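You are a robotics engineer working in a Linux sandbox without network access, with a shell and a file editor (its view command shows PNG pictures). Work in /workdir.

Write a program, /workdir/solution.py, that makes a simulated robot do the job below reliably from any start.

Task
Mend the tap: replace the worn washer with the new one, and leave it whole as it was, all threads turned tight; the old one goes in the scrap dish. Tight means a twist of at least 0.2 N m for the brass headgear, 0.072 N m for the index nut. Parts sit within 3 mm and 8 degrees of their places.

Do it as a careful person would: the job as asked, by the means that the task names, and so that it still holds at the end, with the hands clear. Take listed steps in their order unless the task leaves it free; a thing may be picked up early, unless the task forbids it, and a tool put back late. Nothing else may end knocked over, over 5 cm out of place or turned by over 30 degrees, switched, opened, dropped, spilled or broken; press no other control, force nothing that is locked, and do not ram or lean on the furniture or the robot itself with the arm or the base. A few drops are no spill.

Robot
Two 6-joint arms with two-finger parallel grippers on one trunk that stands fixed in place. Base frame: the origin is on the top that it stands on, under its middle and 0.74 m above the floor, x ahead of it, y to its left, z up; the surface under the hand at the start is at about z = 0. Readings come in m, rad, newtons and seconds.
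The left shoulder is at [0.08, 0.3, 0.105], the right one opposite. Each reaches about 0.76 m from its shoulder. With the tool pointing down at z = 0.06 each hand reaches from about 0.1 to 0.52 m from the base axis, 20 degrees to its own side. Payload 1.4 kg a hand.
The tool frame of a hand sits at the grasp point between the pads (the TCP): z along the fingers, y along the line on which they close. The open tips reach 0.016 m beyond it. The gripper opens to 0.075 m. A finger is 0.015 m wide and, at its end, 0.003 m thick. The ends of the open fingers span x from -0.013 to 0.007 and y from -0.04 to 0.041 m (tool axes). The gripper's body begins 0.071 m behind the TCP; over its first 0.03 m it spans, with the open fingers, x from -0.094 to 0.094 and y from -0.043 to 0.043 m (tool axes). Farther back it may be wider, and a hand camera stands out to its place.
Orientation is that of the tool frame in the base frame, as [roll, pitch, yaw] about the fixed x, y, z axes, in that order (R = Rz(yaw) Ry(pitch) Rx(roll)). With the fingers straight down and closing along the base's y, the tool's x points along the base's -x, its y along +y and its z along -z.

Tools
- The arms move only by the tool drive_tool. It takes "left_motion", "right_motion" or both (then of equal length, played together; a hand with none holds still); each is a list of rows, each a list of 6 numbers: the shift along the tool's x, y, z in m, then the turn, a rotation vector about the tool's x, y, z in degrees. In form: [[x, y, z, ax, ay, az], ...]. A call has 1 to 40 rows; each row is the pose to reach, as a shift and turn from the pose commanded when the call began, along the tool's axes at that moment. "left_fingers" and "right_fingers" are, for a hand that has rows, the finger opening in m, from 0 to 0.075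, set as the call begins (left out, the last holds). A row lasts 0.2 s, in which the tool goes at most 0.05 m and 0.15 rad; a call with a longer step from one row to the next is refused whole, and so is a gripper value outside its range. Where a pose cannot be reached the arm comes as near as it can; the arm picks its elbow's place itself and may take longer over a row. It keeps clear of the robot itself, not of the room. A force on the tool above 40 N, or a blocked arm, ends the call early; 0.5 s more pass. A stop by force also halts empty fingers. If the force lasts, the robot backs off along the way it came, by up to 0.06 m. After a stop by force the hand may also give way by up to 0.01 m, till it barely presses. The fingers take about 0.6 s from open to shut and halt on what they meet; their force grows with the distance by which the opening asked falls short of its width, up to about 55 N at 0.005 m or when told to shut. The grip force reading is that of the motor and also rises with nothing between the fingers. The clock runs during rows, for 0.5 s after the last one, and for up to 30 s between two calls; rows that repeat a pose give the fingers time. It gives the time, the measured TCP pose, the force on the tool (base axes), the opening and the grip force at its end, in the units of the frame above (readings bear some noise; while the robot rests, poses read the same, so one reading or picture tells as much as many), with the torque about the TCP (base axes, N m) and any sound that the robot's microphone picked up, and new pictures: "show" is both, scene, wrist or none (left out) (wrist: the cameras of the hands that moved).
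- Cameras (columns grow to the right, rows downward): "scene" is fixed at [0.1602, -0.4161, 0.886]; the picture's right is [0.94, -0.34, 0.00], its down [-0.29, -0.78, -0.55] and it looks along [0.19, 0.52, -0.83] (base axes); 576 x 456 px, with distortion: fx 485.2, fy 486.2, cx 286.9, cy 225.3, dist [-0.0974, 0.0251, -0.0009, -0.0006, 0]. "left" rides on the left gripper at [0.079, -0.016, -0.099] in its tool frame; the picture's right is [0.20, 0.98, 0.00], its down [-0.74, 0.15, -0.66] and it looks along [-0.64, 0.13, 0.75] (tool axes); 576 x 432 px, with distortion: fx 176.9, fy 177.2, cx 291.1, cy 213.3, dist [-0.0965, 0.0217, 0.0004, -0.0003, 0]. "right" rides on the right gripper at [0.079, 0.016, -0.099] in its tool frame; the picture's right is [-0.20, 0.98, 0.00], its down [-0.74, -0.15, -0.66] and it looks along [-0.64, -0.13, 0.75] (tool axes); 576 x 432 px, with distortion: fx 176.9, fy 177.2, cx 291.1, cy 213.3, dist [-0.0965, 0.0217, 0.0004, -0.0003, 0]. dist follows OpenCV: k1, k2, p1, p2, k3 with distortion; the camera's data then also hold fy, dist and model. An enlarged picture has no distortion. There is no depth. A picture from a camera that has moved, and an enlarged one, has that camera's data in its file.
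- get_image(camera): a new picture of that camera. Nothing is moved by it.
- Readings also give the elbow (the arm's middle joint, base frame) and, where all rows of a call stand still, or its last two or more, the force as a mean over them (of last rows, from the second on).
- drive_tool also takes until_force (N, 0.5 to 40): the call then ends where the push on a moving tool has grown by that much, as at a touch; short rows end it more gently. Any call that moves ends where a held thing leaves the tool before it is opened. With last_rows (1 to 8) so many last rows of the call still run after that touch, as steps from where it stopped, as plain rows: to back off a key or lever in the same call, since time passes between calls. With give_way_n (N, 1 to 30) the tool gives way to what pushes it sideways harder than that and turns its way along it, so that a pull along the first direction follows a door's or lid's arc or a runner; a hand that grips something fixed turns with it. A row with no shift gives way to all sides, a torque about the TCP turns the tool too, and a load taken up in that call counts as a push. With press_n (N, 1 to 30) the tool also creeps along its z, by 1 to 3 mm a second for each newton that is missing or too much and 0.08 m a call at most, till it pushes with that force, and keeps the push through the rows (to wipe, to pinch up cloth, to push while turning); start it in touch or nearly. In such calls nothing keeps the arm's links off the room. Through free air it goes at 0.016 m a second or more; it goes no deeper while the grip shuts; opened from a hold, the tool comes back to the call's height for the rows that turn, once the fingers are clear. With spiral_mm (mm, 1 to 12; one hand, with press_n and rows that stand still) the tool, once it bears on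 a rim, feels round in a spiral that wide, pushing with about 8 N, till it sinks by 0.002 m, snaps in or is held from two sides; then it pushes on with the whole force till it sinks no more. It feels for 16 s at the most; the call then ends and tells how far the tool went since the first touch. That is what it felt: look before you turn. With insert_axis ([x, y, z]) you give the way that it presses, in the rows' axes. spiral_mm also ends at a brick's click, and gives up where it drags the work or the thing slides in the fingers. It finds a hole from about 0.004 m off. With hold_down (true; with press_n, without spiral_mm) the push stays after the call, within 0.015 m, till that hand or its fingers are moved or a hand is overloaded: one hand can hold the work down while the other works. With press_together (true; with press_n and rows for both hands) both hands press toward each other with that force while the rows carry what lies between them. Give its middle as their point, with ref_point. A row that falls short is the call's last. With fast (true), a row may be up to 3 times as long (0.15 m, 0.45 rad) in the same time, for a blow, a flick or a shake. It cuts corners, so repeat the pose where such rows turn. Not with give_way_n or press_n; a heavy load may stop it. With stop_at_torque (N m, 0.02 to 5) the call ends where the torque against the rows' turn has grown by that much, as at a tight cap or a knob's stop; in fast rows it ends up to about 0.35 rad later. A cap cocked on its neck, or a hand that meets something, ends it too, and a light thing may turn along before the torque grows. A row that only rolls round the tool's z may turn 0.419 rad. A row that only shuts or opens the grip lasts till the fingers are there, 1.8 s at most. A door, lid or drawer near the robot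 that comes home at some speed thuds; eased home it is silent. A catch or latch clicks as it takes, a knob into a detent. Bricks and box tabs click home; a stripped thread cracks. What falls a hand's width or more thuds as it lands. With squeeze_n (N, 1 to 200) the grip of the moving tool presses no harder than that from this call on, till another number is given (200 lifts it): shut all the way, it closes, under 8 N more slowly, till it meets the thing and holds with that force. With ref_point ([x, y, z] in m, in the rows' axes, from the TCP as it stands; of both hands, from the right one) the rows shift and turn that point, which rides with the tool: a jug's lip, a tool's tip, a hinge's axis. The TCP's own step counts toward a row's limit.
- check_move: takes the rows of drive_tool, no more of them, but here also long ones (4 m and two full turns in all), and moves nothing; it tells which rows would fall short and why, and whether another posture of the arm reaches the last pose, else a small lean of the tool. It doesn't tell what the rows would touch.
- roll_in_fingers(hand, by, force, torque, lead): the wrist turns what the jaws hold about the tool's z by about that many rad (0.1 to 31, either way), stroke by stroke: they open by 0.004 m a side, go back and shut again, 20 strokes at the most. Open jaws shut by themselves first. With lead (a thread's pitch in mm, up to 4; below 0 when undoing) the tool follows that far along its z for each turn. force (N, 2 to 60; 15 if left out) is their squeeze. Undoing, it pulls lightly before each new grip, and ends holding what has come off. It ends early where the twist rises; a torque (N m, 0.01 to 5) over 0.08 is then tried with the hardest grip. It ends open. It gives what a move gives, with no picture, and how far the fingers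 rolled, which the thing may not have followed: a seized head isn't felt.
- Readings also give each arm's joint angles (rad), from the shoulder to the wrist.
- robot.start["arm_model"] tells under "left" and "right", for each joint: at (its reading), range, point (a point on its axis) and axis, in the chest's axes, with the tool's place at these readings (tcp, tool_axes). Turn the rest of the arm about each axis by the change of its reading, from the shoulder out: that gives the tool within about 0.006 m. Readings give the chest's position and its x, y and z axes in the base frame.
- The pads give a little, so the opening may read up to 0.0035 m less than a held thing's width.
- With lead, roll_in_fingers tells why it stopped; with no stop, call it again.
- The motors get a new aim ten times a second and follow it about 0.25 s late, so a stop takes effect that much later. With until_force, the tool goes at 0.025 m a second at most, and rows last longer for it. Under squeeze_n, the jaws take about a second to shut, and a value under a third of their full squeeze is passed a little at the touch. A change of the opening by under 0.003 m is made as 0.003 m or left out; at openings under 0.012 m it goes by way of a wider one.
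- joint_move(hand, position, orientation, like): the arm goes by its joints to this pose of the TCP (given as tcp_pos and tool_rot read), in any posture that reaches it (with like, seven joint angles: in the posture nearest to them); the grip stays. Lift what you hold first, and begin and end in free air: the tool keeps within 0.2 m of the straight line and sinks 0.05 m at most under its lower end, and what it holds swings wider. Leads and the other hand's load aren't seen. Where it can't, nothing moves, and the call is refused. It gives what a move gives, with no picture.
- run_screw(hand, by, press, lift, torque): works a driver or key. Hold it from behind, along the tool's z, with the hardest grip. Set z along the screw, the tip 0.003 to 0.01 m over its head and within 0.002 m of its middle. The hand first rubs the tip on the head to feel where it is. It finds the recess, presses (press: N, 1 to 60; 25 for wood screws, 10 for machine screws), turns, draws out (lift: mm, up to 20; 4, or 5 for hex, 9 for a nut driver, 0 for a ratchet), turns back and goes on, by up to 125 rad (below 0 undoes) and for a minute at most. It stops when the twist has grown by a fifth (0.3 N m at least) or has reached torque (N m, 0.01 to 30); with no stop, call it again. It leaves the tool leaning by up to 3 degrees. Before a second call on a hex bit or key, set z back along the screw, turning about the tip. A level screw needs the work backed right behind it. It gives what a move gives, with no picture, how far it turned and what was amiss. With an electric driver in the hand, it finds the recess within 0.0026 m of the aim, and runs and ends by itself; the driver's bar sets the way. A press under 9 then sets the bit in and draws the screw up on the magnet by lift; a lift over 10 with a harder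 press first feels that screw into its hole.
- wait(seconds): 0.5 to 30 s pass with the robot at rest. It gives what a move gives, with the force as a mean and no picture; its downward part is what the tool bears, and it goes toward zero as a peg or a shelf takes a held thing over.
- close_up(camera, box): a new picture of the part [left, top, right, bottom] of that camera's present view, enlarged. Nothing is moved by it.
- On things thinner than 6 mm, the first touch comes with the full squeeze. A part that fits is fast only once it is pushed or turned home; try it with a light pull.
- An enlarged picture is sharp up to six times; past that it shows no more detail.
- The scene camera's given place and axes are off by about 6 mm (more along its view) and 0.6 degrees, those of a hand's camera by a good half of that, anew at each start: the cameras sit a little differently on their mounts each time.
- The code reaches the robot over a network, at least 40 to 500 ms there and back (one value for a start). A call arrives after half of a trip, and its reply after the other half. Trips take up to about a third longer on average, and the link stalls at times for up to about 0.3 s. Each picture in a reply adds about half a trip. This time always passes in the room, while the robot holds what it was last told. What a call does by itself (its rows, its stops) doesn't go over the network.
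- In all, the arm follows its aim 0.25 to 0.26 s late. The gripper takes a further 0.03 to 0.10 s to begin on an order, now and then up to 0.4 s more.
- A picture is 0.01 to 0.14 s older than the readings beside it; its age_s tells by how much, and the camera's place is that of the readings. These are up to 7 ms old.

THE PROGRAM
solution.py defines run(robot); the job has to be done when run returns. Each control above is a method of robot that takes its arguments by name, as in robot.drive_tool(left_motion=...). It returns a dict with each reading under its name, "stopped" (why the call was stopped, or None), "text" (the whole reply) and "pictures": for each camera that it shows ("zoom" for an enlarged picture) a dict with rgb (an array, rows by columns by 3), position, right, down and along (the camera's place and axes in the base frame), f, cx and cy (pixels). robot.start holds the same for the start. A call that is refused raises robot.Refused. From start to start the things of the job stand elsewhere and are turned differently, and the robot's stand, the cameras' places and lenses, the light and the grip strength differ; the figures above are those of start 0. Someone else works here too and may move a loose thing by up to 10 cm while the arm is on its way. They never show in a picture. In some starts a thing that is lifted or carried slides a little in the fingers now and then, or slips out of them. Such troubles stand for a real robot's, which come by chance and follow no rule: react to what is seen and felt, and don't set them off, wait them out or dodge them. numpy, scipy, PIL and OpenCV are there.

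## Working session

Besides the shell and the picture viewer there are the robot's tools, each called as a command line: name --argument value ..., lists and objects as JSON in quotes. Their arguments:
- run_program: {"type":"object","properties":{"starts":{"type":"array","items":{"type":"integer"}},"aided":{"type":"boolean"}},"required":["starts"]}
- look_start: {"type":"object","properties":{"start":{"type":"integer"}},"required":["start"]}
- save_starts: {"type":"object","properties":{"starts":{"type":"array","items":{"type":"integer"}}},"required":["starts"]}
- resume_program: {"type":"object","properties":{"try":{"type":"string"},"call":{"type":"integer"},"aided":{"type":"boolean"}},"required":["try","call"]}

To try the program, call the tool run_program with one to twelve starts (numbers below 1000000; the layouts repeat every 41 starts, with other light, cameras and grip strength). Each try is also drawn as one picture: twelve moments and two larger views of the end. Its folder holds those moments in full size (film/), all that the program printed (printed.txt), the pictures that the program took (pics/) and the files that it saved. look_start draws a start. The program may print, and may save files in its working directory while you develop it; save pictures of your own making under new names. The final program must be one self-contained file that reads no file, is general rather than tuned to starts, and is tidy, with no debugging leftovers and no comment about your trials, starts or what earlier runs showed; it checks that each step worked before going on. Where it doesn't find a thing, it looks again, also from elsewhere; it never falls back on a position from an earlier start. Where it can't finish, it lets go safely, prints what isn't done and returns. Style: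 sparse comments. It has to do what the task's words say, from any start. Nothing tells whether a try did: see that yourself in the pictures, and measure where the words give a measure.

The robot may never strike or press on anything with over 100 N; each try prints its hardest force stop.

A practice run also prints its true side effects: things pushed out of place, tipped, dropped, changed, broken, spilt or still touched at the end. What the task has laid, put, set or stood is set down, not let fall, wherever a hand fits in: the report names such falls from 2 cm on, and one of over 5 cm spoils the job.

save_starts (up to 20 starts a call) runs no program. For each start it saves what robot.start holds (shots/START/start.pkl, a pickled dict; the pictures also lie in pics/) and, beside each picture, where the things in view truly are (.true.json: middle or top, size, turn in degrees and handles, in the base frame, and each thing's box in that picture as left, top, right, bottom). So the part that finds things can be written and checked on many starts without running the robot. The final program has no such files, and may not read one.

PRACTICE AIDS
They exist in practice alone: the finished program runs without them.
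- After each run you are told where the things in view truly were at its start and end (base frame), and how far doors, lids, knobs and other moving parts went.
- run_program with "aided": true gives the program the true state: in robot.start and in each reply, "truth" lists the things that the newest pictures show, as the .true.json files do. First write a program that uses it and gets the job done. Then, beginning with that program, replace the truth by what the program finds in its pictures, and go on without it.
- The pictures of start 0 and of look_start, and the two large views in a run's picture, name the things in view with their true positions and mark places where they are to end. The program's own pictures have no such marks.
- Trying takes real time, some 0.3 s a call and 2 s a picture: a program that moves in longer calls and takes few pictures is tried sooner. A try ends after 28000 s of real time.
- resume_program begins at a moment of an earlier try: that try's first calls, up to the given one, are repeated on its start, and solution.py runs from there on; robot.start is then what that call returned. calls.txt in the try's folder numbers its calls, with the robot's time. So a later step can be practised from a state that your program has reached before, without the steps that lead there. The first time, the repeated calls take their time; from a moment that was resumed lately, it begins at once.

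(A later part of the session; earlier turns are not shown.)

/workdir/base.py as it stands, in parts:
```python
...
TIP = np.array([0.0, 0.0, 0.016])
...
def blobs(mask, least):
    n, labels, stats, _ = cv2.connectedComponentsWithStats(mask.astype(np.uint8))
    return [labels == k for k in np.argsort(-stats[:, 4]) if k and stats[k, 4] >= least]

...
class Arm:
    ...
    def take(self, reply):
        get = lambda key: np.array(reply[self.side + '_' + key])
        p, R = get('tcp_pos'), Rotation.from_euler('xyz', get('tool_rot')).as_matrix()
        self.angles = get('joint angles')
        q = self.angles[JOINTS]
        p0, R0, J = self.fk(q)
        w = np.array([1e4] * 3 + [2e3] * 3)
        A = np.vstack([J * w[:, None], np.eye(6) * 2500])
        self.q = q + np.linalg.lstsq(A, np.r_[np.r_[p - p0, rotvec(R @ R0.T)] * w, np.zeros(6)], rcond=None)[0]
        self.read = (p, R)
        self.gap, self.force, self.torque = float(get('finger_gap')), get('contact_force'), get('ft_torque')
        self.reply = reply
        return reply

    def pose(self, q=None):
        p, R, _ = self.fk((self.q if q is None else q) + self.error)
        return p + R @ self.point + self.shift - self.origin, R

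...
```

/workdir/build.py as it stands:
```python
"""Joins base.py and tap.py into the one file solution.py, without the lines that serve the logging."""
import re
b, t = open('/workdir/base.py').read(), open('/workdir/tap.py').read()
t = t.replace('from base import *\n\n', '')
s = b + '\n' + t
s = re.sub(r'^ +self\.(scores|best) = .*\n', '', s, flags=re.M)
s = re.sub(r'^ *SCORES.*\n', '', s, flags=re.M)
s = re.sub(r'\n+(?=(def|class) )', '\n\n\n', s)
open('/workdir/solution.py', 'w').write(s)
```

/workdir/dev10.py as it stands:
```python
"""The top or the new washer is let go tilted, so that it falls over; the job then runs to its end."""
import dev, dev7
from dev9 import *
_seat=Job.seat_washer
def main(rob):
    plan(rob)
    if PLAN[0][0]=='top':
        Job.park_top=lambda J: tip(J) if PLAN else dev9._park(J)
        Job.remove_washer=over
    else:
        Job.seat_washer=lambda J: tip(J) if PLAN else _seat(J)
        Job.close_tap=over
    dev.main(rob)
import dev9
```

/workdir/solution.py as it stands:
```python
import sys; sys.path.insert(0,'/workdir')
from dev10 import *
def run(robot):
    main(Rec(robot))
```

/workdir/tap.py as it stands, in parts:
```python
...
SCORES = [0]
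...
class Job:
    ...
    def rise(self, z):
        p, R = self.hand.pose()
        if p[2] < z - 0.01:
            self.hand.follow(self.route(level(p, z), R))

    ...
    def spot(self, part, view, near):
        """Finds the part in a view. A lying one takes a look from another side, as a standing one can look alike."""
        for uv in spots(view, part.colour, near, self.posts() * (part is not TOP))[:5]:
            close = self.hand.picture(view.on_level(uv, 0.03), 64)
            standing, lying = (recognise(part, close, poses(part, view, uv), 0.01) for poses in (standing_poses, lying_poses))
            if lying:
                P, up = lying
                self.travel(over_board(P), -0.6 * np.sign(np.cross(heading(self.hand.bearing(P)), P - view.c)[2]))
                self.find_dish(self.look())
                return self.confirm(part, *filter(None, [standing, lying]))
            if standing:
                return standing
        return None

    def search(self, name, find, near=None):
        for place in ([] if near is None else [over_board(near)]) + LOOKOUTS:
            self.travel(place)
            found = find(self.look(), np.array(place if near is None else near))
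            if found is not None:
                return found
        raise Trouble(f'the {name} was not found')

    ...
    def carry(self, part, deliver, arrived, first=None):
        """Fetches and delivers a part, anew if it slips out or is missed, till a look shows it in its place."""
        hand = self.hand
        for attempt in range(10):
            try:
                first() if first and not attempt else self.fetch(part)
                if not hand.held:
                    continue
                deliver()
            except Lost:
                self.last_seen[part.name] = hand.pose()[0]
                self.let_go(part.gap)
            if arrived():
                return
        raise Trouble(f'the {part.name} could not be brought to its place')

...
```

run_program --starts '[140,141,142,143,144]' --aided true

```text
start 140: the program ran to its end; ended at 544 s after 286 calls; force stops 1, the hardest at 44 N; side effects: none; picture: runs/051_start140/film.png
truly, at the start (base frame, m): new washer middle [0.419, -0.112, 0.029], turned -112.0 degrees; chrome shroud middle [0.375, 0.1, 0.086], turned -90.0 degrees; cross handle middle [0.375, 0.1, 0.121], turned -90.0 degrees; marker ring middle [0.375, 0.1, 0.129], turned -90.0 degrees; index nut middle [0.375, 0.1, 0.139], turned -90.0 degrees; tap scrap top [0.375, 0.275, 0.013], turned -90.0 degrees; red shorts middle [0.411, -0.294, 0.033], its own corners (two of the hem, then the upper outer ends) [[0.363, -0.284, 0.001], [0.369, -0.402, 0.001], [0.478, -0.414, 0.005], [0.504, -0.266, 0.003]], the middle of its top edge [0.433, -0.371, 0.001], 18% lying open; scrap dish middle [0.375, 0.275, 0.02], turned -90.0 degrees; spare tap body middle [0.358, 0.1, 0.039], turned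 -90.0 degrees; tap mending board middle [0.345, 0.1, 0.005], turned -90.0 degrees; teal t-shirt middle [0.419, 0.525, 0.035], its own corners (two of the hem, then the upper outer ends) [[0.338, 0.53, 0.002], [0.414, 0.548, 0.001], [0.435, 0.427, 0.001], [0.358, 0.598, 0.003]], the middle of its top edge [0.511, 0.472, 0.002], 17% lying open; tea towel middle [0.723, -0.258, 0.191], its own corners [[0.857, -0.249, 0.087], [0.611, -0.246, 0.066], [0.593, -0.27, 0.082], [0.835, -0.264, 0.065]], 10% lying open; tap leaflet middle [0.69, 0.113, 0.133], turned -79.0 degrees
truly, at the end (base frame, m): new washer middle [0.375, 0.1, 0.065], turned -33.0 degrees; fibre seal middle [0.375, 0.1, 0.069], turned -90.0 degrees; brass headgear middle [0.419, 0.153, 0.064], turned -17.0 degrees; chrome shroud middle [0.419, 0.153, 0.051], turned -17.0 degrees; cross handle middle [0.419, 0.153, 0.085], turned -16.0 degrees; marker ring middle [0.419, 0.153, 0.093], turned -16.0 degrees; index nut middle [0.419, 0.153, 0.103], turned -14.0 degrees; worn washer middle [0.375, 0.274, 0.033], turned -61.0 degrees; tap scrap top [0.375, 0.275, 0.013], turned -90.0 degrees; spare tap body middle [0.358, 0.1, 0.039], turned -90.0 degrees; tap mending board middle [0.345, 0.1, 0.005], turned -90.0 degrees; scrap dish middle [0.375, 0.275, 0.02], turned -90.0 degrees; red shorts middle [0.411, -0.294, 0.033], its own corners (two of the hem, then the upper outer ends) [[0.363, -0.284, 0.001], [0.369, -0.402, 0.001], [0.478, -0.414, 0.004], [0.504, -0.266, 0.003]], the middle of its top edge [0.433, -0.371, 0.001], 18% lying open; tap leaflet middle [0.69, 0.113, 0.133], turned -79.0 degrees; tea towel middle [0.723, -0.258, 0.191], its own corners [[0.857, -0.249, 0.087], [0.611, -0.246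, 0.066], [0.593, -0.27, 0.082], [0.835, -0.264, 0.065]], 10% lying open
plan [['new', 0.03, -0.15, 0.0, 0.95]]
Stopped, as the test is over. Not done: screw the top back in; tighten both threads

start 141: the program ran to its end; ended at 595 s after 324 calls; force stops 0; side effects: none; picture: runs/051_start141/film.png
truly, at the start (base frame, m): new washer middle [0.395, -0.006, 0.029], turned -170.0 degrees; brass headgear middle [0.375, 0.15, 0.1], turned -90.0 degrees; chrome shroud middle [0.375, 0.15, 0.086], turned -90.0 degrees; cross handle middle [0.375, 0.15, 0.121], turned -90.0 degrees; marker ring middle [0.375, 0.15, 0.129], turned -90.0 degrees; index nut middle [0.375, 0.15, 0.139], turned -90.0 degrees; tap scrap top [0.375, 0.325, 0.013], turned -90.0 degrees; red shorts middle [0.412, -0.245, 0.033], its own corners (two of the hem, then the upper outer ends) [[0.363, -0.234, 0.001], [0.369, -0.352, 0.001], [0.478, -0.364, 0.004], [0.504, -0.216, 0.003]], the middle of its top edge [0.433, -0.321, 0.001], 18% lying open; scrap dish middle [0.375, 0.325, 0.02], turned -90.0 degrees; spare tap body middle [0.358, 0.15, 0.039], turned -90.0 degrees; tap mending board middle [0.345, 0.15, 0.005], turned -90.0 degrees; tap leaflet middle [0.652, 0.161, 0.133], turned -89.0 degrees; teal t-shirt middle [0.419, 0.575, 0.035], its own corners (two of the hem, then the upper outer ends) [[0.338, 0.58, 0.002], [0.414, 0.598, 0.001], [0.435, 0.477, 0.001], [0.358, 0.648, 0.003]], the middle of its top edge [0.511, 0.522, 0.002], 17% lying open; tea towel middle [0.722, -0.211, 0.191], its own corners [[0.856, -0.2, 0.088], [0.611, -0.2, 0.066], [0.593, -0.222, 0.082], [0.833, -0.216, 0.065]], 10% lying open
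truly, at the end (base frame, m): new washer middle [0.376, 0.15, 0.065], turned 42.0 degrees; fibre seal middle [0.375, 0.15, 0.069], turned -90.0 degrees; brass headgear middle [0.419, 0.205, 0.064], turned -16.0 degrees; chrome shroud middle [0.419, 0.205, 0.051], turned -16.0 degrees; cross handle middle [0.419, 0.205, 0.085], turned -14.0 degrees; marker ring middle [0.419, 0.205, 0.093], turned -14.0 degrees; index nut middle [0.419, 0.205, 0.103], turned -12.0 degrees; worn washer middle [0.375, 0.325, 0.033], turned -60.0 degrees; tap scrap top [0.375, 0.325, 0.013], turned -90.0 degrees; spare tap body middle [0.358, 0.15, 0.039], turned -90.0 degrees; tap mending board middle [0.345, 0.15, 0.005], turned -90.0 degrees; scrap dish middle [0.375, 0.325, 0.02], turned -90.0 degrees; red shorts middle [0.412, -0.245, 0.033], its own corners (two of the hem, then the upper outer ends) [[0.363, -0.234, 0.001], [0.369, -0.352, 0.001], [0.478, -0.364, 0.004], [0.504, -0.216, 0.003]], the middle of its top edge [0.433, -0.321, 0.001], 18% lying open; tap leaflet middle [0.652, 0.161, 0.133], turned -89.0 degrees; tea towel middle [0.722, -0.211, 0.191], its own corners [[0.856, -0.2, 0.088], [0.611, -0.2, 0.066], [0.593, -0.222, 0.082], [0.833, -0.216, 0.065]], 10% lying open
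plan [['new', 0.0, -0.13, -0.5, 0.95]]
Stopped, as the test is over. Not done: screw the top back in; tighten both threads

start 142: the program ran to its end; ended at 389 s after 168 calls; force stops 4, the hardest at 52 N; side effects: none; picture: runs/051_start142/film.png
truly, at the start (base frame, m): new washer middle [0.362, -0.121, 0.029], turned -72.0 degrees; chrome shroud middle [0.325, 0.1, 0.086], turned -90.0 degrees; cross handle middle [0.325, 0.1, 0.121], turned -90.0 degrees; marker ring middle [0.325, 0.1, 0.129], turned -90.0 degrees; index nut middle [0.325, 0.1, 0.139], turned -90.0 degrees; tap scrap top [0.325, 0.275, 0.013], turned -90.0 degrees; red shorts middle [0.362, -0.295, 0.033], its own corners (two of the hem, then the upper outer ends) [[0.313, -0.284, 0.001], [0.319, -0.402, 0.001], [0.428, -0.414, 0.004], [0.454, -0.266, 0.003]], the middle of its top edge [0.383, -0.371, 0.001], 18% lying open; scrap dish middle [0.325, 0.275, 0.02], turned -90.0 degrees; spare tap body middle [0.308, 0.1, 0.039], turned -90.0 degrees; teal t-shirt middle [0.369, 0.525, 0.035], its own corners (two of the hem, then the upper outer ends) [[0.288, 0.53, 0.002], [0.364, 0.548, 0.001], [0.385, 0.427, 0.001], [0.308, 0.598, 0.003]], the middle of its top edge [0.461, 0.472, 0.002], 17% lying open; tap mending board middle [0.295, 0.1, 0.005], turned -90.0 degrees; tap leaflet middle [0.61, 0.109, 0.133], turned -91.0 degrees; tea towel middle [0.672, -0.261, 0.191], its own corners [[0.806, -0.25, 0.088], [0.561, -0.25, 0.066], [0.543, -0.272, 0.082], [0.783, -0.266, 0.065]], 10% lying open; tea towel middle [0.734, -0.259, -0.104], its own corners [[0.877, -0.249, -0.205], [0.611, -0.246, -0.229], [0.592, -0.265, -0.205], [0.863, -0.268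, -0.225]], 10% lying open
truly, at the end (base frame, m): new washer middle [0.246, -0.076, 0.016], turned -119.0 degrees; chrome shroud middle [0.369, 0.154, 0.051], turned -12.0 degrees; cross handle middle [0.369, 0.154, 0.085], turned -11.0 degrees; marker ring middle [0.369, 0.154, 0.093], turned -11.0 degrees; index nut middle [0.369, 0.154, 0.103], turned -8.0 degrees; worn washer middle [0.325, 0.274, 0.033], turned -58.0 degrees; tap scrap top [0.325, 0.275, 0.013], turned -90.0 degrees; red shorts middle [0.362, -0.295, 0.033], its own corners (two of the hem, then the upper outer ends) [[0.313, -0.284, 0.001], [0.319, -0.402, 0.001], [0.428, -0.414, 0.004], [0.454, -0.266, 0.003]], the middle of its top edge [0.383, -0.371, 0.001], 18% lying open; spare tap body middle [0.308, 0.1, 0.039], turned -90.0 degrees; tap mending board middle [0.295, 0.1, 0.005], turned -90.0 degrees; tea towel middle [0.672, -0.261, 0.191], its own corners [[0.806, -0.25, 0.088], [0.561, -0.25, 0.066], [0.543, -0.272, 0.082], [0.783, -0.266, 0.065]], 10% lying open; scrap dish middle [0.325, 0.275, 0.02], turned -90.0 degrees; tap leaflet middle [0.61, 0.109, 0.133], turned -91.0 degrees
plan [['new', 0.0, -0.16, -0.8, 0.9]]
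Stopped, as the way is blocked. Not done: fit the new washer; screw the top back in; tighten both threads

start 143: the program ran to its end; ended at 589 s after 342 calls; force stops 0; side effects: none; picture: runs/051_start143/film.png
truly, at the start (base frame, m): new washer middle [0.306, 0.062, 0.029], turned 178.0 degrees; brass headgear middle [0.325, 0.2, 0.1], turned -90.0 degrees; chrome shroud middle [0.325, 0.2, 0.086], turned -90.0 degrees; cross handle middle [0.325, 0.2, 0.121], turned -90.0 degrees; marker ring middle [0.325, 0.2, 0.129], turned -90.0 degrees; index nut middle [0.325, 0.2, 0.139], turned -90.0 degrees; tap scrap top [0.325, 0.375, 0.013], turned -90.0 degrees; red shorts middle [0.362, -0.195, 0.033], its own corners (two of the hem, then the upper outer ends) [[0.313, -0.184, 0.001], [0.319, -0.302, 0.001], [0.428, -0.314, 0.004], [0.454, -0.166, 0.003]], the middle of its top edge [0.383, -0.271, 0.001], 18% lying open; scrap dish middle [0.325, 0.375, 0.02], turned -90.0 degrees; spare tap body middle [0.308, 0.2, 0.039], turned -90.0 degrees; tap mending board middle [0.295, 0.2, 0.005], turned -90.0 degrees; tap leaflet middle [0.6, 0.228, 0.133], turned -86.0 degrees; tea towel middle [0.672, -0.161, 0.191], its own corners [[0.806, -0.15, 0.088], [0.561, -0.15, 0.066], [0.543, -0.172, 0.082], [0.783, -0.166, 0.065]], 10% lying open; teal t-shirt middle [0.369, 0.625, 0.035], its own corners (two of the hem, then the upper outer ends) [[0.288, 0.63, 0.002], [0.364, 0.648, 0.001], [0.385, 0.527, 0.001], [0.308, 0.698, 0.003]], the middle of its top edge [0.461, 0.572, 0.002], 17% lying open; tea towel middle [0.734, -0.159, -0.104], its own corners [[0.877, -0.149, -0.205], [0.611, -0.146, -0.229], [0.592, -0.165, -0.205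], [0.863, -0.168, -0.225]], 10% lying open
truly, at the end (base frame, m): new washer middle [0.326, 0.2, 0.065], turned 144.0 degrees; fibre seal middle [0.327, 0.202, 0.069], turned -89.0 degrees; brass headgear middle [0.37, 0.256, 0.064], turned -19.0 degrees; chrome shroud middle [0.37, 0.256, 0.051], turned -19.0 degrees; cross handle middle [0.37, 0.256, 0.085], turned -17.0 degrees; marker ring middle [0.37, 0.256, 0.093], turned -17.0 degrees; index nut middle [0.37, 0.256, 0.103], turned -15.0 degrees; worn washer middle [0.325, 0.375, 0.033], turned -54.0 degrees; tap scrap top [0.326, 0.376, 0.013], turned -90.0 degrees; spare tap body middle [0.31, 0.201, 0.039], turned -90.0 degrees; tap mending board middle [0.297, 0.201, 0.005], turned -90.0 degrees; scrap dish middle [0.326, 0.376, 0.02], turned -90.0 degrees; red shorts middle [0.362, -0.195, 0.033], its own corners (two of the hem, then the upper outer ends) [[0.313, -0.184, 0.001], [0.319, -0.302, 0.001], [0.428, -0.314, 0.004], [0.454, -0.166, 0.003]], the middle of its top edge [0.383, -0.271, 0.001], 18% lying open; tap leaflet middle [0.6, 0.228, 0.133], turned -86.0 degrees; tea towel middle [0.672, -0.161, 0.191], its own corners [[0.806, -0.15, 0.088], [0.561, -0.15, 0.066], [0.543, -0.172, 0.082], [0.783, -0.166, 0.065]], 10% lying open
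plan [['new', 0.02, -0.05, 0.0, 0.9]]
Stopped, as the test is over. Not done: screw the top back in; tighten both threads

start 144: the program ran to its end; ended at 305 s after 146 calls; force stops 4, the hardest at 59 N; side effects: none; picture: runs/051_start144/film.png
truly, at the start (base frame, m): new washer middle [0.299, 0.02, 0.029], turned 32.0 degrees; brass headgear middle [0.375, 0.2, 0.1], turned -90.0 degrees; chrome shroud middle [0.375, 0.2, 0.086], turned -90.0 degrees; cross handle middle [0.375, 0.2, 0.121], turned -90.0 degrees; marker ring middle [0.375, 0.2, 0.129], turned -90.0 degrees; index nut middle [0.375, 0.2, 0.139], turned -90.0 degrees; tap scrap top [0.375, 0.375, 0.013], turned -90.0 degrees; red shorts middle [0.412, -0.195, 0.033], its own corners (two of the hem, then the upper outer ends) [[0.363, -0.184, 0.001], [0.369, -0.302, 0.001], [0.478, -0.314, 0.004], [0.504, -0.166, 0.003]], the middle of its top edge [0.433, -0.271, 0.001], 18% lying open; spare tap body middle [0.358, 0.2, 0.039], turned -90.0 degrees; scrap dish middle [0.375, 0.375, 0.02], turned -90.0 degrees; tap mending board middle [0.345, 0.2, 0.005], turned -90.0 degrees; tap leaflet middle [0.645, 0.179, 0.133], turned -88.0 degrees; teal t-shirt middle [0.419, 0.625, 0.035], its own corners (two of the hem, then the upper outer ends) [[0.338, 0.63, 0.002], [0.414, 0.648, 0.001], [0.435, 0.527, 0.001], [0.358, 0.698, 0.003]], the middle of its top edge [0.511, 0.572, 0.002], 17% lying open; tea towel middle [0.722, -0.161, 0.191], its own corners [[0.856, -0.15, 0.088], [0.611, -0.15, 0.066], [0.593, -0.172, 0.082], [0.833, -0.166, 0.065]], 10% lying open
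truly, at the end (base frame, m): new washer middle [0.31, 0.042, 0.016], turned 79.0 degrees; fibre seal middle [0.375, 0.2, 0.069], turned -90.0 degrees; brass headgear middle [0.417, 0.256, 0.064], turned -11.0 degrees; chrome shroud middle [0.417, 0.256, 0.051], turned -11.0 degrees; cross handle middle [0.417, 0.256, 0.085], turned -10.0 degrees; marker ring middle [0.417, 0.256, 0.093], turned -10.0 degrees; index nut middle [0.417, 0.256, 0.103], turned -8.0 degrees; worn washer middle [0.373, 0.375, 0.033], turned -59.0 degrees; tap scrap top [0.375, 0.375, 0.013], turned -90.0 degrees; spare tap body middle [0.358, 0.2, 0.039], turned -90.0 degrees; tap mending board middle [0.345, 0.2, 0.005], turned -90.0 degrees; red shorts middle [0.412, -0.195, 0.033], its own corners (two of the hem, then the upper outer ends) [[0.363, -0.184, 0.001], [0.369, -0.302, 0.001], [0.478, -0.314, 0.004], [0.504, -0.166, 0.003]], the middle of its top edge [0.433, -0.271, 0.001], 18% lying open; tap leaflet middle [0.645, 0.179, 0.133], turned -88.0 degrees; scrap dish middle [0.375, 0.375, 0.02], turned -90.0 degrees
plan [['new', 0.02, -0.11, 0.4, 0.95]]
Stopped, as the way is blocked. Not done: fit the new washer; screw the top back in; tighten both threads
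```

```bash
cd /workdir && for s in 142 144; do echo == $s; sed -n '/TIPPED/,$p' runs/051_start$s/dev.txt | cut -c1-190 | head -32; done; for s in 140 141 143; do echo == $s; grep -E "TIPPED|take_lying|stand_up|LOST|##|grip|stance" runs/051_start$s/dev.txt | sed -n '/TIPPED/,$p' | grep -v "stops so far" | cut -c1-150 | head -24; done
```

```text
== 142
== 144
== 140
147 !! TIPPED new [  15 -142   16] y-142 t100
166 stance [   8.1 -132.2   14.8] 0.07706734878596264
184 grip True p [  12.4 -137.    16.3] yaw -45 tilt 31.2 side 10.9 gap 6.7 Tz 0.01 39.2
186 stance [ -20. -150.    9.] -105.00000000000001
197 == stand_up None t 389
197 take_lying p [ -18.5 -150.1   49.1] yaw -156 tilt -56.0 side -0.7 gap 25.6 Tz -0.02
206 stance [ -56.1 -175.4   13.6] 93.72222130491252
215 grip True p [ -56.2 -175.3   16.8] yaw 38 tilt 45.7 side -9.1 gap 6.6 Tz -0.01 41.1
217 stance [ -20. -150.    9.] -105.00000000000001
223 == stand_up None t 442
223 take_lying p [ -20.8 -151.3   45.3] yaw -155 tilt -54.3 side 0.2 gap 25.6 Tz -0.01
227 stance [ -18.7 -148.3   39.5] 0.0
238 grip True p [ -17.8 -149.1   39.4] yaw -50 tilt 14.8 side 0.1 gap 6.6 Tz 0.00 42.8
== 141
131 !! TIPPED new [ -7 -96  16] y-154 t100
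140 stance [-10.1 -86.4  14.2] -30.599694837024174
152 take_lying p [ -8.2 -87.   17.9] yaw -70 tilt -14.9 side 19.9 gap 25.8 Tz 0.00
159 stance [-10.2 -86.3  14.8] -30.5997561819156
167 take_lying p [ -6.3 -87.9  19.5] yaw -70 tilt -5.1 side 31.6 gap 25.8 Tz 0.01
174 stance [-10.2 -86.3  14.2] -30.603882505662764
184 grip True p [ -9.3 -87.6  10.6] yaw -70 tilt 4.5 side -0.0 gap 6.8 Tz 0.01 38.4
186 stance [ -20.  -150.    18.8] 57.29577951308232
194 == stand_up None t 379
194 take_lying p [ -47.6 -155.4   10.9] yaw 11 tilt 5.3 side -0.3 gap 25.8 Tz -0.01
202 stance [ -49.8 -157.2   14.2] -119.30880939667095
209 take_lying p [ -47.2 -160.7   43.9] yaw -170 tilt -52.3 side -0.5 gap 25.5 Tz -0.17
217 stance [ -49.4 -157.4   13.6] 62.66550079445985
228 take_lying p [ -46.2 -157.4   15.9] yaw 12 tilt 47.4 side 1.9 gap 25.8 Tz 0.03
236 stance [ -49.3 -157.3   13.6] -117.34789207678591
243 take_lying p [ -49.9 -168.4   69.1] yaw -169 tilt -65.5 side -1.1 gap 25.5 Tz -0.10
251 stance [ -49.2 -157.4   13.6] -117.3428447700317
261 grip True p [ -48.3 -158.7   18.5] yaw -168 tilt -39.7 side -1.7 gap 6.1 Tz 0.02 40.4
263 stance [ -20. -150.    9.] 0.0
277 == stand_up None t 516
277 take_lying p [ -17.7 -153.7   38.6] yaw -47 tilt 48.9 side -0.2 gap 26.2 Tz 0.01
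281 stance [ -21.6 -149.2   39.5] 0.0
294 grip True p [ -21.1 -149.4   39.9] yaw -47 tilt 15.2 side -0.0 gap 6.5 Tz -0.03 40.2
== 143
134 !! TIPPED new [ -3 -38  30] y-106 t100
145 stance [-12.2 -33.5  28.8] -1.4921047510659866
151 take_lying p [ -6.6 -41.4  47.8] yaw -30 tilt 59.0 side 9.3 gap 25.2 Tz -0.02
160 stance [-12.7 -33.7  28.2] 0.589026580264854
178 take_lying p [ -5.3 -43.6  30.3] yaw -28 tilt 45.7 side 8.1 gap 25.2 Tz -0.05
193 stance [-12.8 -33.7  28.2] 0.6075897716815668
203 take_lying p [-10.8 -39.1  29.7] yaw -29 tilt 35.9 side 8.7 gap 25.2 Tz -0.01
211 stance [-12.7 -33.7  28.2] 0.584186670102035
225 take_lying p [ -8.  -38.6  30.3] yaw -27 tilt 15.9 side 17.4 gap 25.2 Tz -0.02
233 stance [-12.7 -33.9  28.2] 0.6196262100058265
242 grip True p [-11.  -35.5  29.1] yaw -28 tilt 4.7 side 19.0 gap 6.4 Tz -0.05 36.0
244 stance [ -20.  -150.    18.8] 57.29577951308232
250 == stand_up None t 437
250 take_lying p [ -47.9 -155.5   15.2] yaw 12 tilt 5.0 side -0.3 gap 26.4 Tz -0.01
258 stance [ -50.8 -154.6   14.2] -113.8717829894418
265 take_lying p [ -43.2 -151.2   40.9] yaw -165 tilt -51.9 side -0.6 gap 26.4 Tz -0.11
277 stance [ -50.7 -154.1   14.2] 66.05135605501309
291 grip True p [ -52.6 -155.    13.2] yaw 16 tilt 46.2 side -0.4 gap 6.8 Tz -0.01 37.9
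293 stance [ -20. -150.    9.] -90.0
299 == stand_up None t 514
299 take_lying p [ -19.  -148.8   41.4] yaw -136 tilt -53.0 side 0.7 gap 25.6 Tz 0.02
303 stance [ -17.1 -147.4   39.5] 0.0
312 grip True p [ -18.5 -147.8   39.8] yaw -46 tilt 15.4 side 0.2 gap 6.4 Tz -0.04 40.5
```

```bash
cd /workdir && sed -i 's/for attempt in range(10):/for attempt in range(14):/' tap.py && python build.py && wc -l solution.py && python -m pyflakes solution.py 2>&1 | head; python - <<'EOF'
import ast,re
src=open('/workdir/solution.py').read()
tree=ast.parse(src)
names=[n.id for n in ast.walk(tree) if isinstance(n,ast.Name) and isinstance(n.ctx,ast.Load)]
attrs=[n.attr for n in ast.walk(tree) if isinstance(n,ast.Attribute) and isinstance(n.ctx,ast.Load)]
for n in ast.walk(tree):
    if isinstance(n,(ast.FunctionDef,ast.ClassDef)) and n.name not in names+attrs and not n.name.startswith('__'): print('unused def',n.name)
    if isinstance(n,ast.Attribute) and isinstance(n.ctx,ast.Store) and n.attr not in attrs: print('unused attr',n.attr,n.lineno)
for n in tree.body:
    if isinstance(n,ast.Assign):
        for t in ast.walk(n):
            if isinstance(t,ast.Name) and isinstance(t.ctx,ast.Store) and t.id not in names: print('unused const',t.id)
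for f in ast.walk(tree):
    if isinstance(f,ast.FunctionDef):
        loads={n.id for n in ast.walk(f) if isinstance(n,ast.Name) and isinstance(n.ctx,ast.Load)}
        for n in ast.walk(f):
            if isinstance(n,ast.Name) and isinstance(n.ctx,ast.Store) and n.id not in loads and n.id!='_': print('unused var',f.name,n.id)
        for a in f.args.args:
            if a.arg not in loads and a.arg not in('self','_'): print('unused arg',f.name,a.arg)
print(max(len(l) for l in src.split('\n')))
print([ (i+1,l) for i,l in enumerate(src.split('\n')) if re.search(r'#|open\(|print|truth|SCORES|scores',l)])
EOF
sed -n 1,30p solution.py; grep -n -B3 -A3 "^SEAL\|^# Lengths" solution.py
```

```text
1466 solution.py
python3.13: No module named pyflakes
unused def run
unused attr reply 326
unused attr force 325
unused var blobs n
unused var spot up
unused var scrap_worn p
133
[(14, 'LEAST_BEND = 0.58  # of the elbow: near full stretch the hand strays from its readings'), (612, "# Lengths run along a part's axis from its foot. mark: the stretch and radius that have its colour;"), (613, '# rests: where it touches the ground when it lies, and how high its axis is there;'), (614, '# leeway: how far it may lean as it is stood on its foot.'), (799, '    # Moving'), (884, '    # Seeing'), (1061, '    # Taking and leaving'), (1195, '    # The steps'), (1462, "        print(f'Stopped, as {trouble}. Not done:', '; '.join(name for name, _ in steps))"), (1466, "        print(f'The hands are not clear, as {trouble}.')")]
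from collections import namedtuple
from itertools import product

import cv2
import numpy as np
from scipy.ndimage import gaussian_filter1d
from scipy.spatial.transform import Rotation

X, Y, Z = np.eye(3)
DOWN = np.diag([-1.0, 1.0, -1.0])
JOINTS = [0, 1, 3, 4, 5, 6]
TIP = np.array([0.0, 0.0, 0.016])
TILT = np.radians(15)
LEAST_BEND = 0.58  # of the elbow: near full stretch the hand strays from its readings
STIFFNESS = np.array([80, 90, 80, 15, 15, 10])
GREEN = np.float32([115, 142, 115])
BOARD = dict(x=-0.03, half=(0.133, 0.248), top=0.009)
PLATE = dict(half=(0.06, 0.075), top=0.023, round=0.0015)


class Trouble(Exception):
    pass


class Lost(Trouble):
    pass


def wrap(a, period=2 * np.pi):
    return (a + period / 2) % period - period / 2
511-        self.mount = (self.mount[0] + R.T @ (mark - (np.mean(ends, 0) - v.c) * scale - v.c), self.mount[1])
512-        return True
513-
514:SEAL = dict(z=0.069, top=0.071, width=0.0365)
515-RING = dict(z=0.1295, width=0.0215, height=0.005)
516-FOOT = dict(z=0.059, free=0.0645, width=0.02, height=0.009)
517-DISH = dict(floor=0.013, half=0.042, rim=0.031)
--
609-    shown = ((points - P) @ front > 0) | (np.abs((points - P) @ np.cross(front, Z)) > 0.012)
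610-    return points[shown], np.concatenate(tangents)[shown]
611-
612:# Lengths run along a part's axis from its foot. mark: the stretch and radius that have its colour;
613-# rests: where it touches the ground when it lies, and how high its axis is there;
614-# leeway: how far it may lean as it is stood on its foot.
615-Part = namedtuple('Part', 'name colour mark shape least rests grip gap widths squeeze weight carry leeway')
```

```bash
cd /workdir && python - <<'EOF'
b=open('base.py').read()
b=b.replace("    n, labels, stats, _ = cv2.connectedComponentsWithStats","    _, labels, stats, _ = cv2.connectedComponentsWithStats")
b=b.replace("self.gap, self.force, self.torque = float(get('finger_gap')), get('contact_force'), get('ft_torque')","self.gap, self.torque = float(get('finger_gap')), get('ft_torque')")
open('base.py','w').write(b)
t=open('tap.py').read()
old='''            if lying:
                P, up = lying
'''
assert old in t
t=t.replace(old,'''            if lying:
                P = lying[0]
''')
old='''                p, R = self.hand.pose()
                lying = (R @ (TIP - self.hand.point))[2] < 0.015
'''
assert old in t
t=t.replace(old,'''                lying = (self.hand.pose()[1] @ (TIP - self.hand.point))[2] < 0.015
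''')
open('tap.py','w').write(t)
open('build.py','w').write('''"""Joins base.py and tap.py into the one file solution.py, without the lines that serve the logging."""
import re
b, t = open('/workdir/base.py').read(), open('/workdir/tap.py').read()
t = t.replace('from base import *\\n\\n', '')
k = t.index('\\ndef heading')
b = b.replace('\\nclass Trouble', t[:k] + '\\nclass Trouble', 1)
s = \'\'\'"""Mends the tap: unscrews its top in one piece, changes the washer, screws the top back and tightens it."""\\n\'\'\' + b + t[k:]
s = re.sub(r'^ +self\\.(scores|best|reply) = .*\\n', '', s, flags=re.M)
s = re.sub(r'^ *SCORES.*\\n', '', s, flags=re.M)
s = re.sub(r'\\n+(?=(def |class |# Lengths))', '\\n\\n\\n', s)
open('/workdir/solution.py', 'w').write(s)
''')
EOF
python build.py; sed -n 1,48p solution.py; python -c "
import importlib.util as u; s=u.spec_from_file_location('s','/workdir/solution.py'); m=u.module_from_spec(s); s.loader.exec_module(m); print('ok')"; grep -n "reply" solution.py; tail -22 solution.py
```

```text
"""Mends the tap: unscrews its top in one piece, changes the washer, screws the top back and tightens it."""
from collections import namedtuple
from itertools import product

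import cv2
import numpy as np
from scipy.ndimage import gaussian_filter1d
from scipy.spatial.transform import Rotation

X, Y, Z = np.eye(3)
DOWN = np.diag([-1.0, 1.0, -1.0])
JOINTS = [0, 1, 3, 4, 5, 6]
TIP = np.array([0.0, 0.0, 0.016])
TILT = np.radians(15)
LEAST_BEND = 0.58  # of the elbow: near full stretch the hand strays from its readings
STIFFNESS = np.array([80, 90, 80, 15, 15, 10])
GREEN = np.float32([115, 142, 115])
BOARD = dict(x=-0.03, half=(0.133, 0.248), top=0.009)
PLATE = dict(half=(0.06, 0.075), top=0.023, round=0.0015)
SEAL = dict(z=0.069, top=0.071, width=0.0365)
RING = dict(z=0.1295, width=0.0215, height=0.005)
FOOT = dict(z=0.059, free=0.0645, width=0.02, height=0.009)
DISH = dict(floor=0.013, half=0.042, rim=0.031)
NUT_GRIP, NUT_FREE = 0.1358, 0.1413
HANDLE_GRIP = 0.121
WASHER_SEAT, WASHER_LENGTH = 0.045, 0.04
PITCH = 0.002
QUARTER = np.pi / 2
SWING = np.radians(50)
SIDE = np.radians(72)
MOST_LEAN = 0.85
ENTRY_YAW = np.radians(39)
STAND = np.array([0.042, 0.055, PLATE['top']])
CLEARING = np.array([-0.02, -0.15, BOARD['top']])
LEVELS = [0, BOARD['top'], PLATE['top']]
OVER_ALL = 0.165
LOOKOUTS = [(0, -0.1), (0, 0.1), (-0.08, -0.17), (-0.06, 0.19), (0.04, -0.2), (-0.1, 0.02), (0.07, 0)]
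SWINGS = np.radians(np.arange(-135, 136, 15))
CANTS = np.radians([0, 10, -10, 20, -20, 30, -30])
NUDGES = [0, 0, 0.0015, -0.0015, 0.003, -0.003]


class Trouble(Exception):
    pass


class Lost(Trouble):
    pass
ok
337:    def take(self, reply):
338:        get = lambda key: np.array(reply[self.side + '_' + key])
348:        return reply
394:            reply = self.take(self.robot.drive_tool(**self.motion(steps[k:k + 40]), **options))
396:            halted = reply['stopped'] or 'out of reach' in reply['text']
493:        reply = self.robot.close_up(camera=self.side, box=[int(a) for a in np.r_[uv - size, uv + size]])
494:        return self.camera(View(reply['pictures']['zoom']))
957:        reply = self.robot.close_up(camera=self.eye.side, box=[int(a) for a in np.r_[uv - size, uv + size]])
958:        v = View(reply['pictures']['zoom']).at(self.sight.c, self.sight.R)
                self.set_down(CLEARING, part.gap, 0.001, self.come_to(CLEARING, part.gap))
        except Trouble:
            pass
        self.let_go(max(self.hand.gap, TOP.gap))
        self.rise(0.2)
        self.stand_back()


def run(robot):
    job = Job(robot)
    steps = [('take the top off the tap', job.open_tap), ('put the worn washer in the scrap dish', job.remove_washer),
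             ('fit the new washer', job.fit_washer), ('screw the top back in', job.close_tap), ('tighten both threads', job.tighten)]
    try:
        while steps:
            steps[0][1]()
            steps.pop(0)
    except (Trouble, robot.Refused) as trouble:
        print(f'Stopped, as {trouble}. Not done:', '; '.join(name for name, _ in steps))
    try:
        job.withdraw()
    except (Trouble, robot.Refused) as trouble:
        print(f'The hands are not clear, as {trouble}.')
```

```bash
cd /workdir && cp solution.py solution_v9.py
```

```text
(no output)
```

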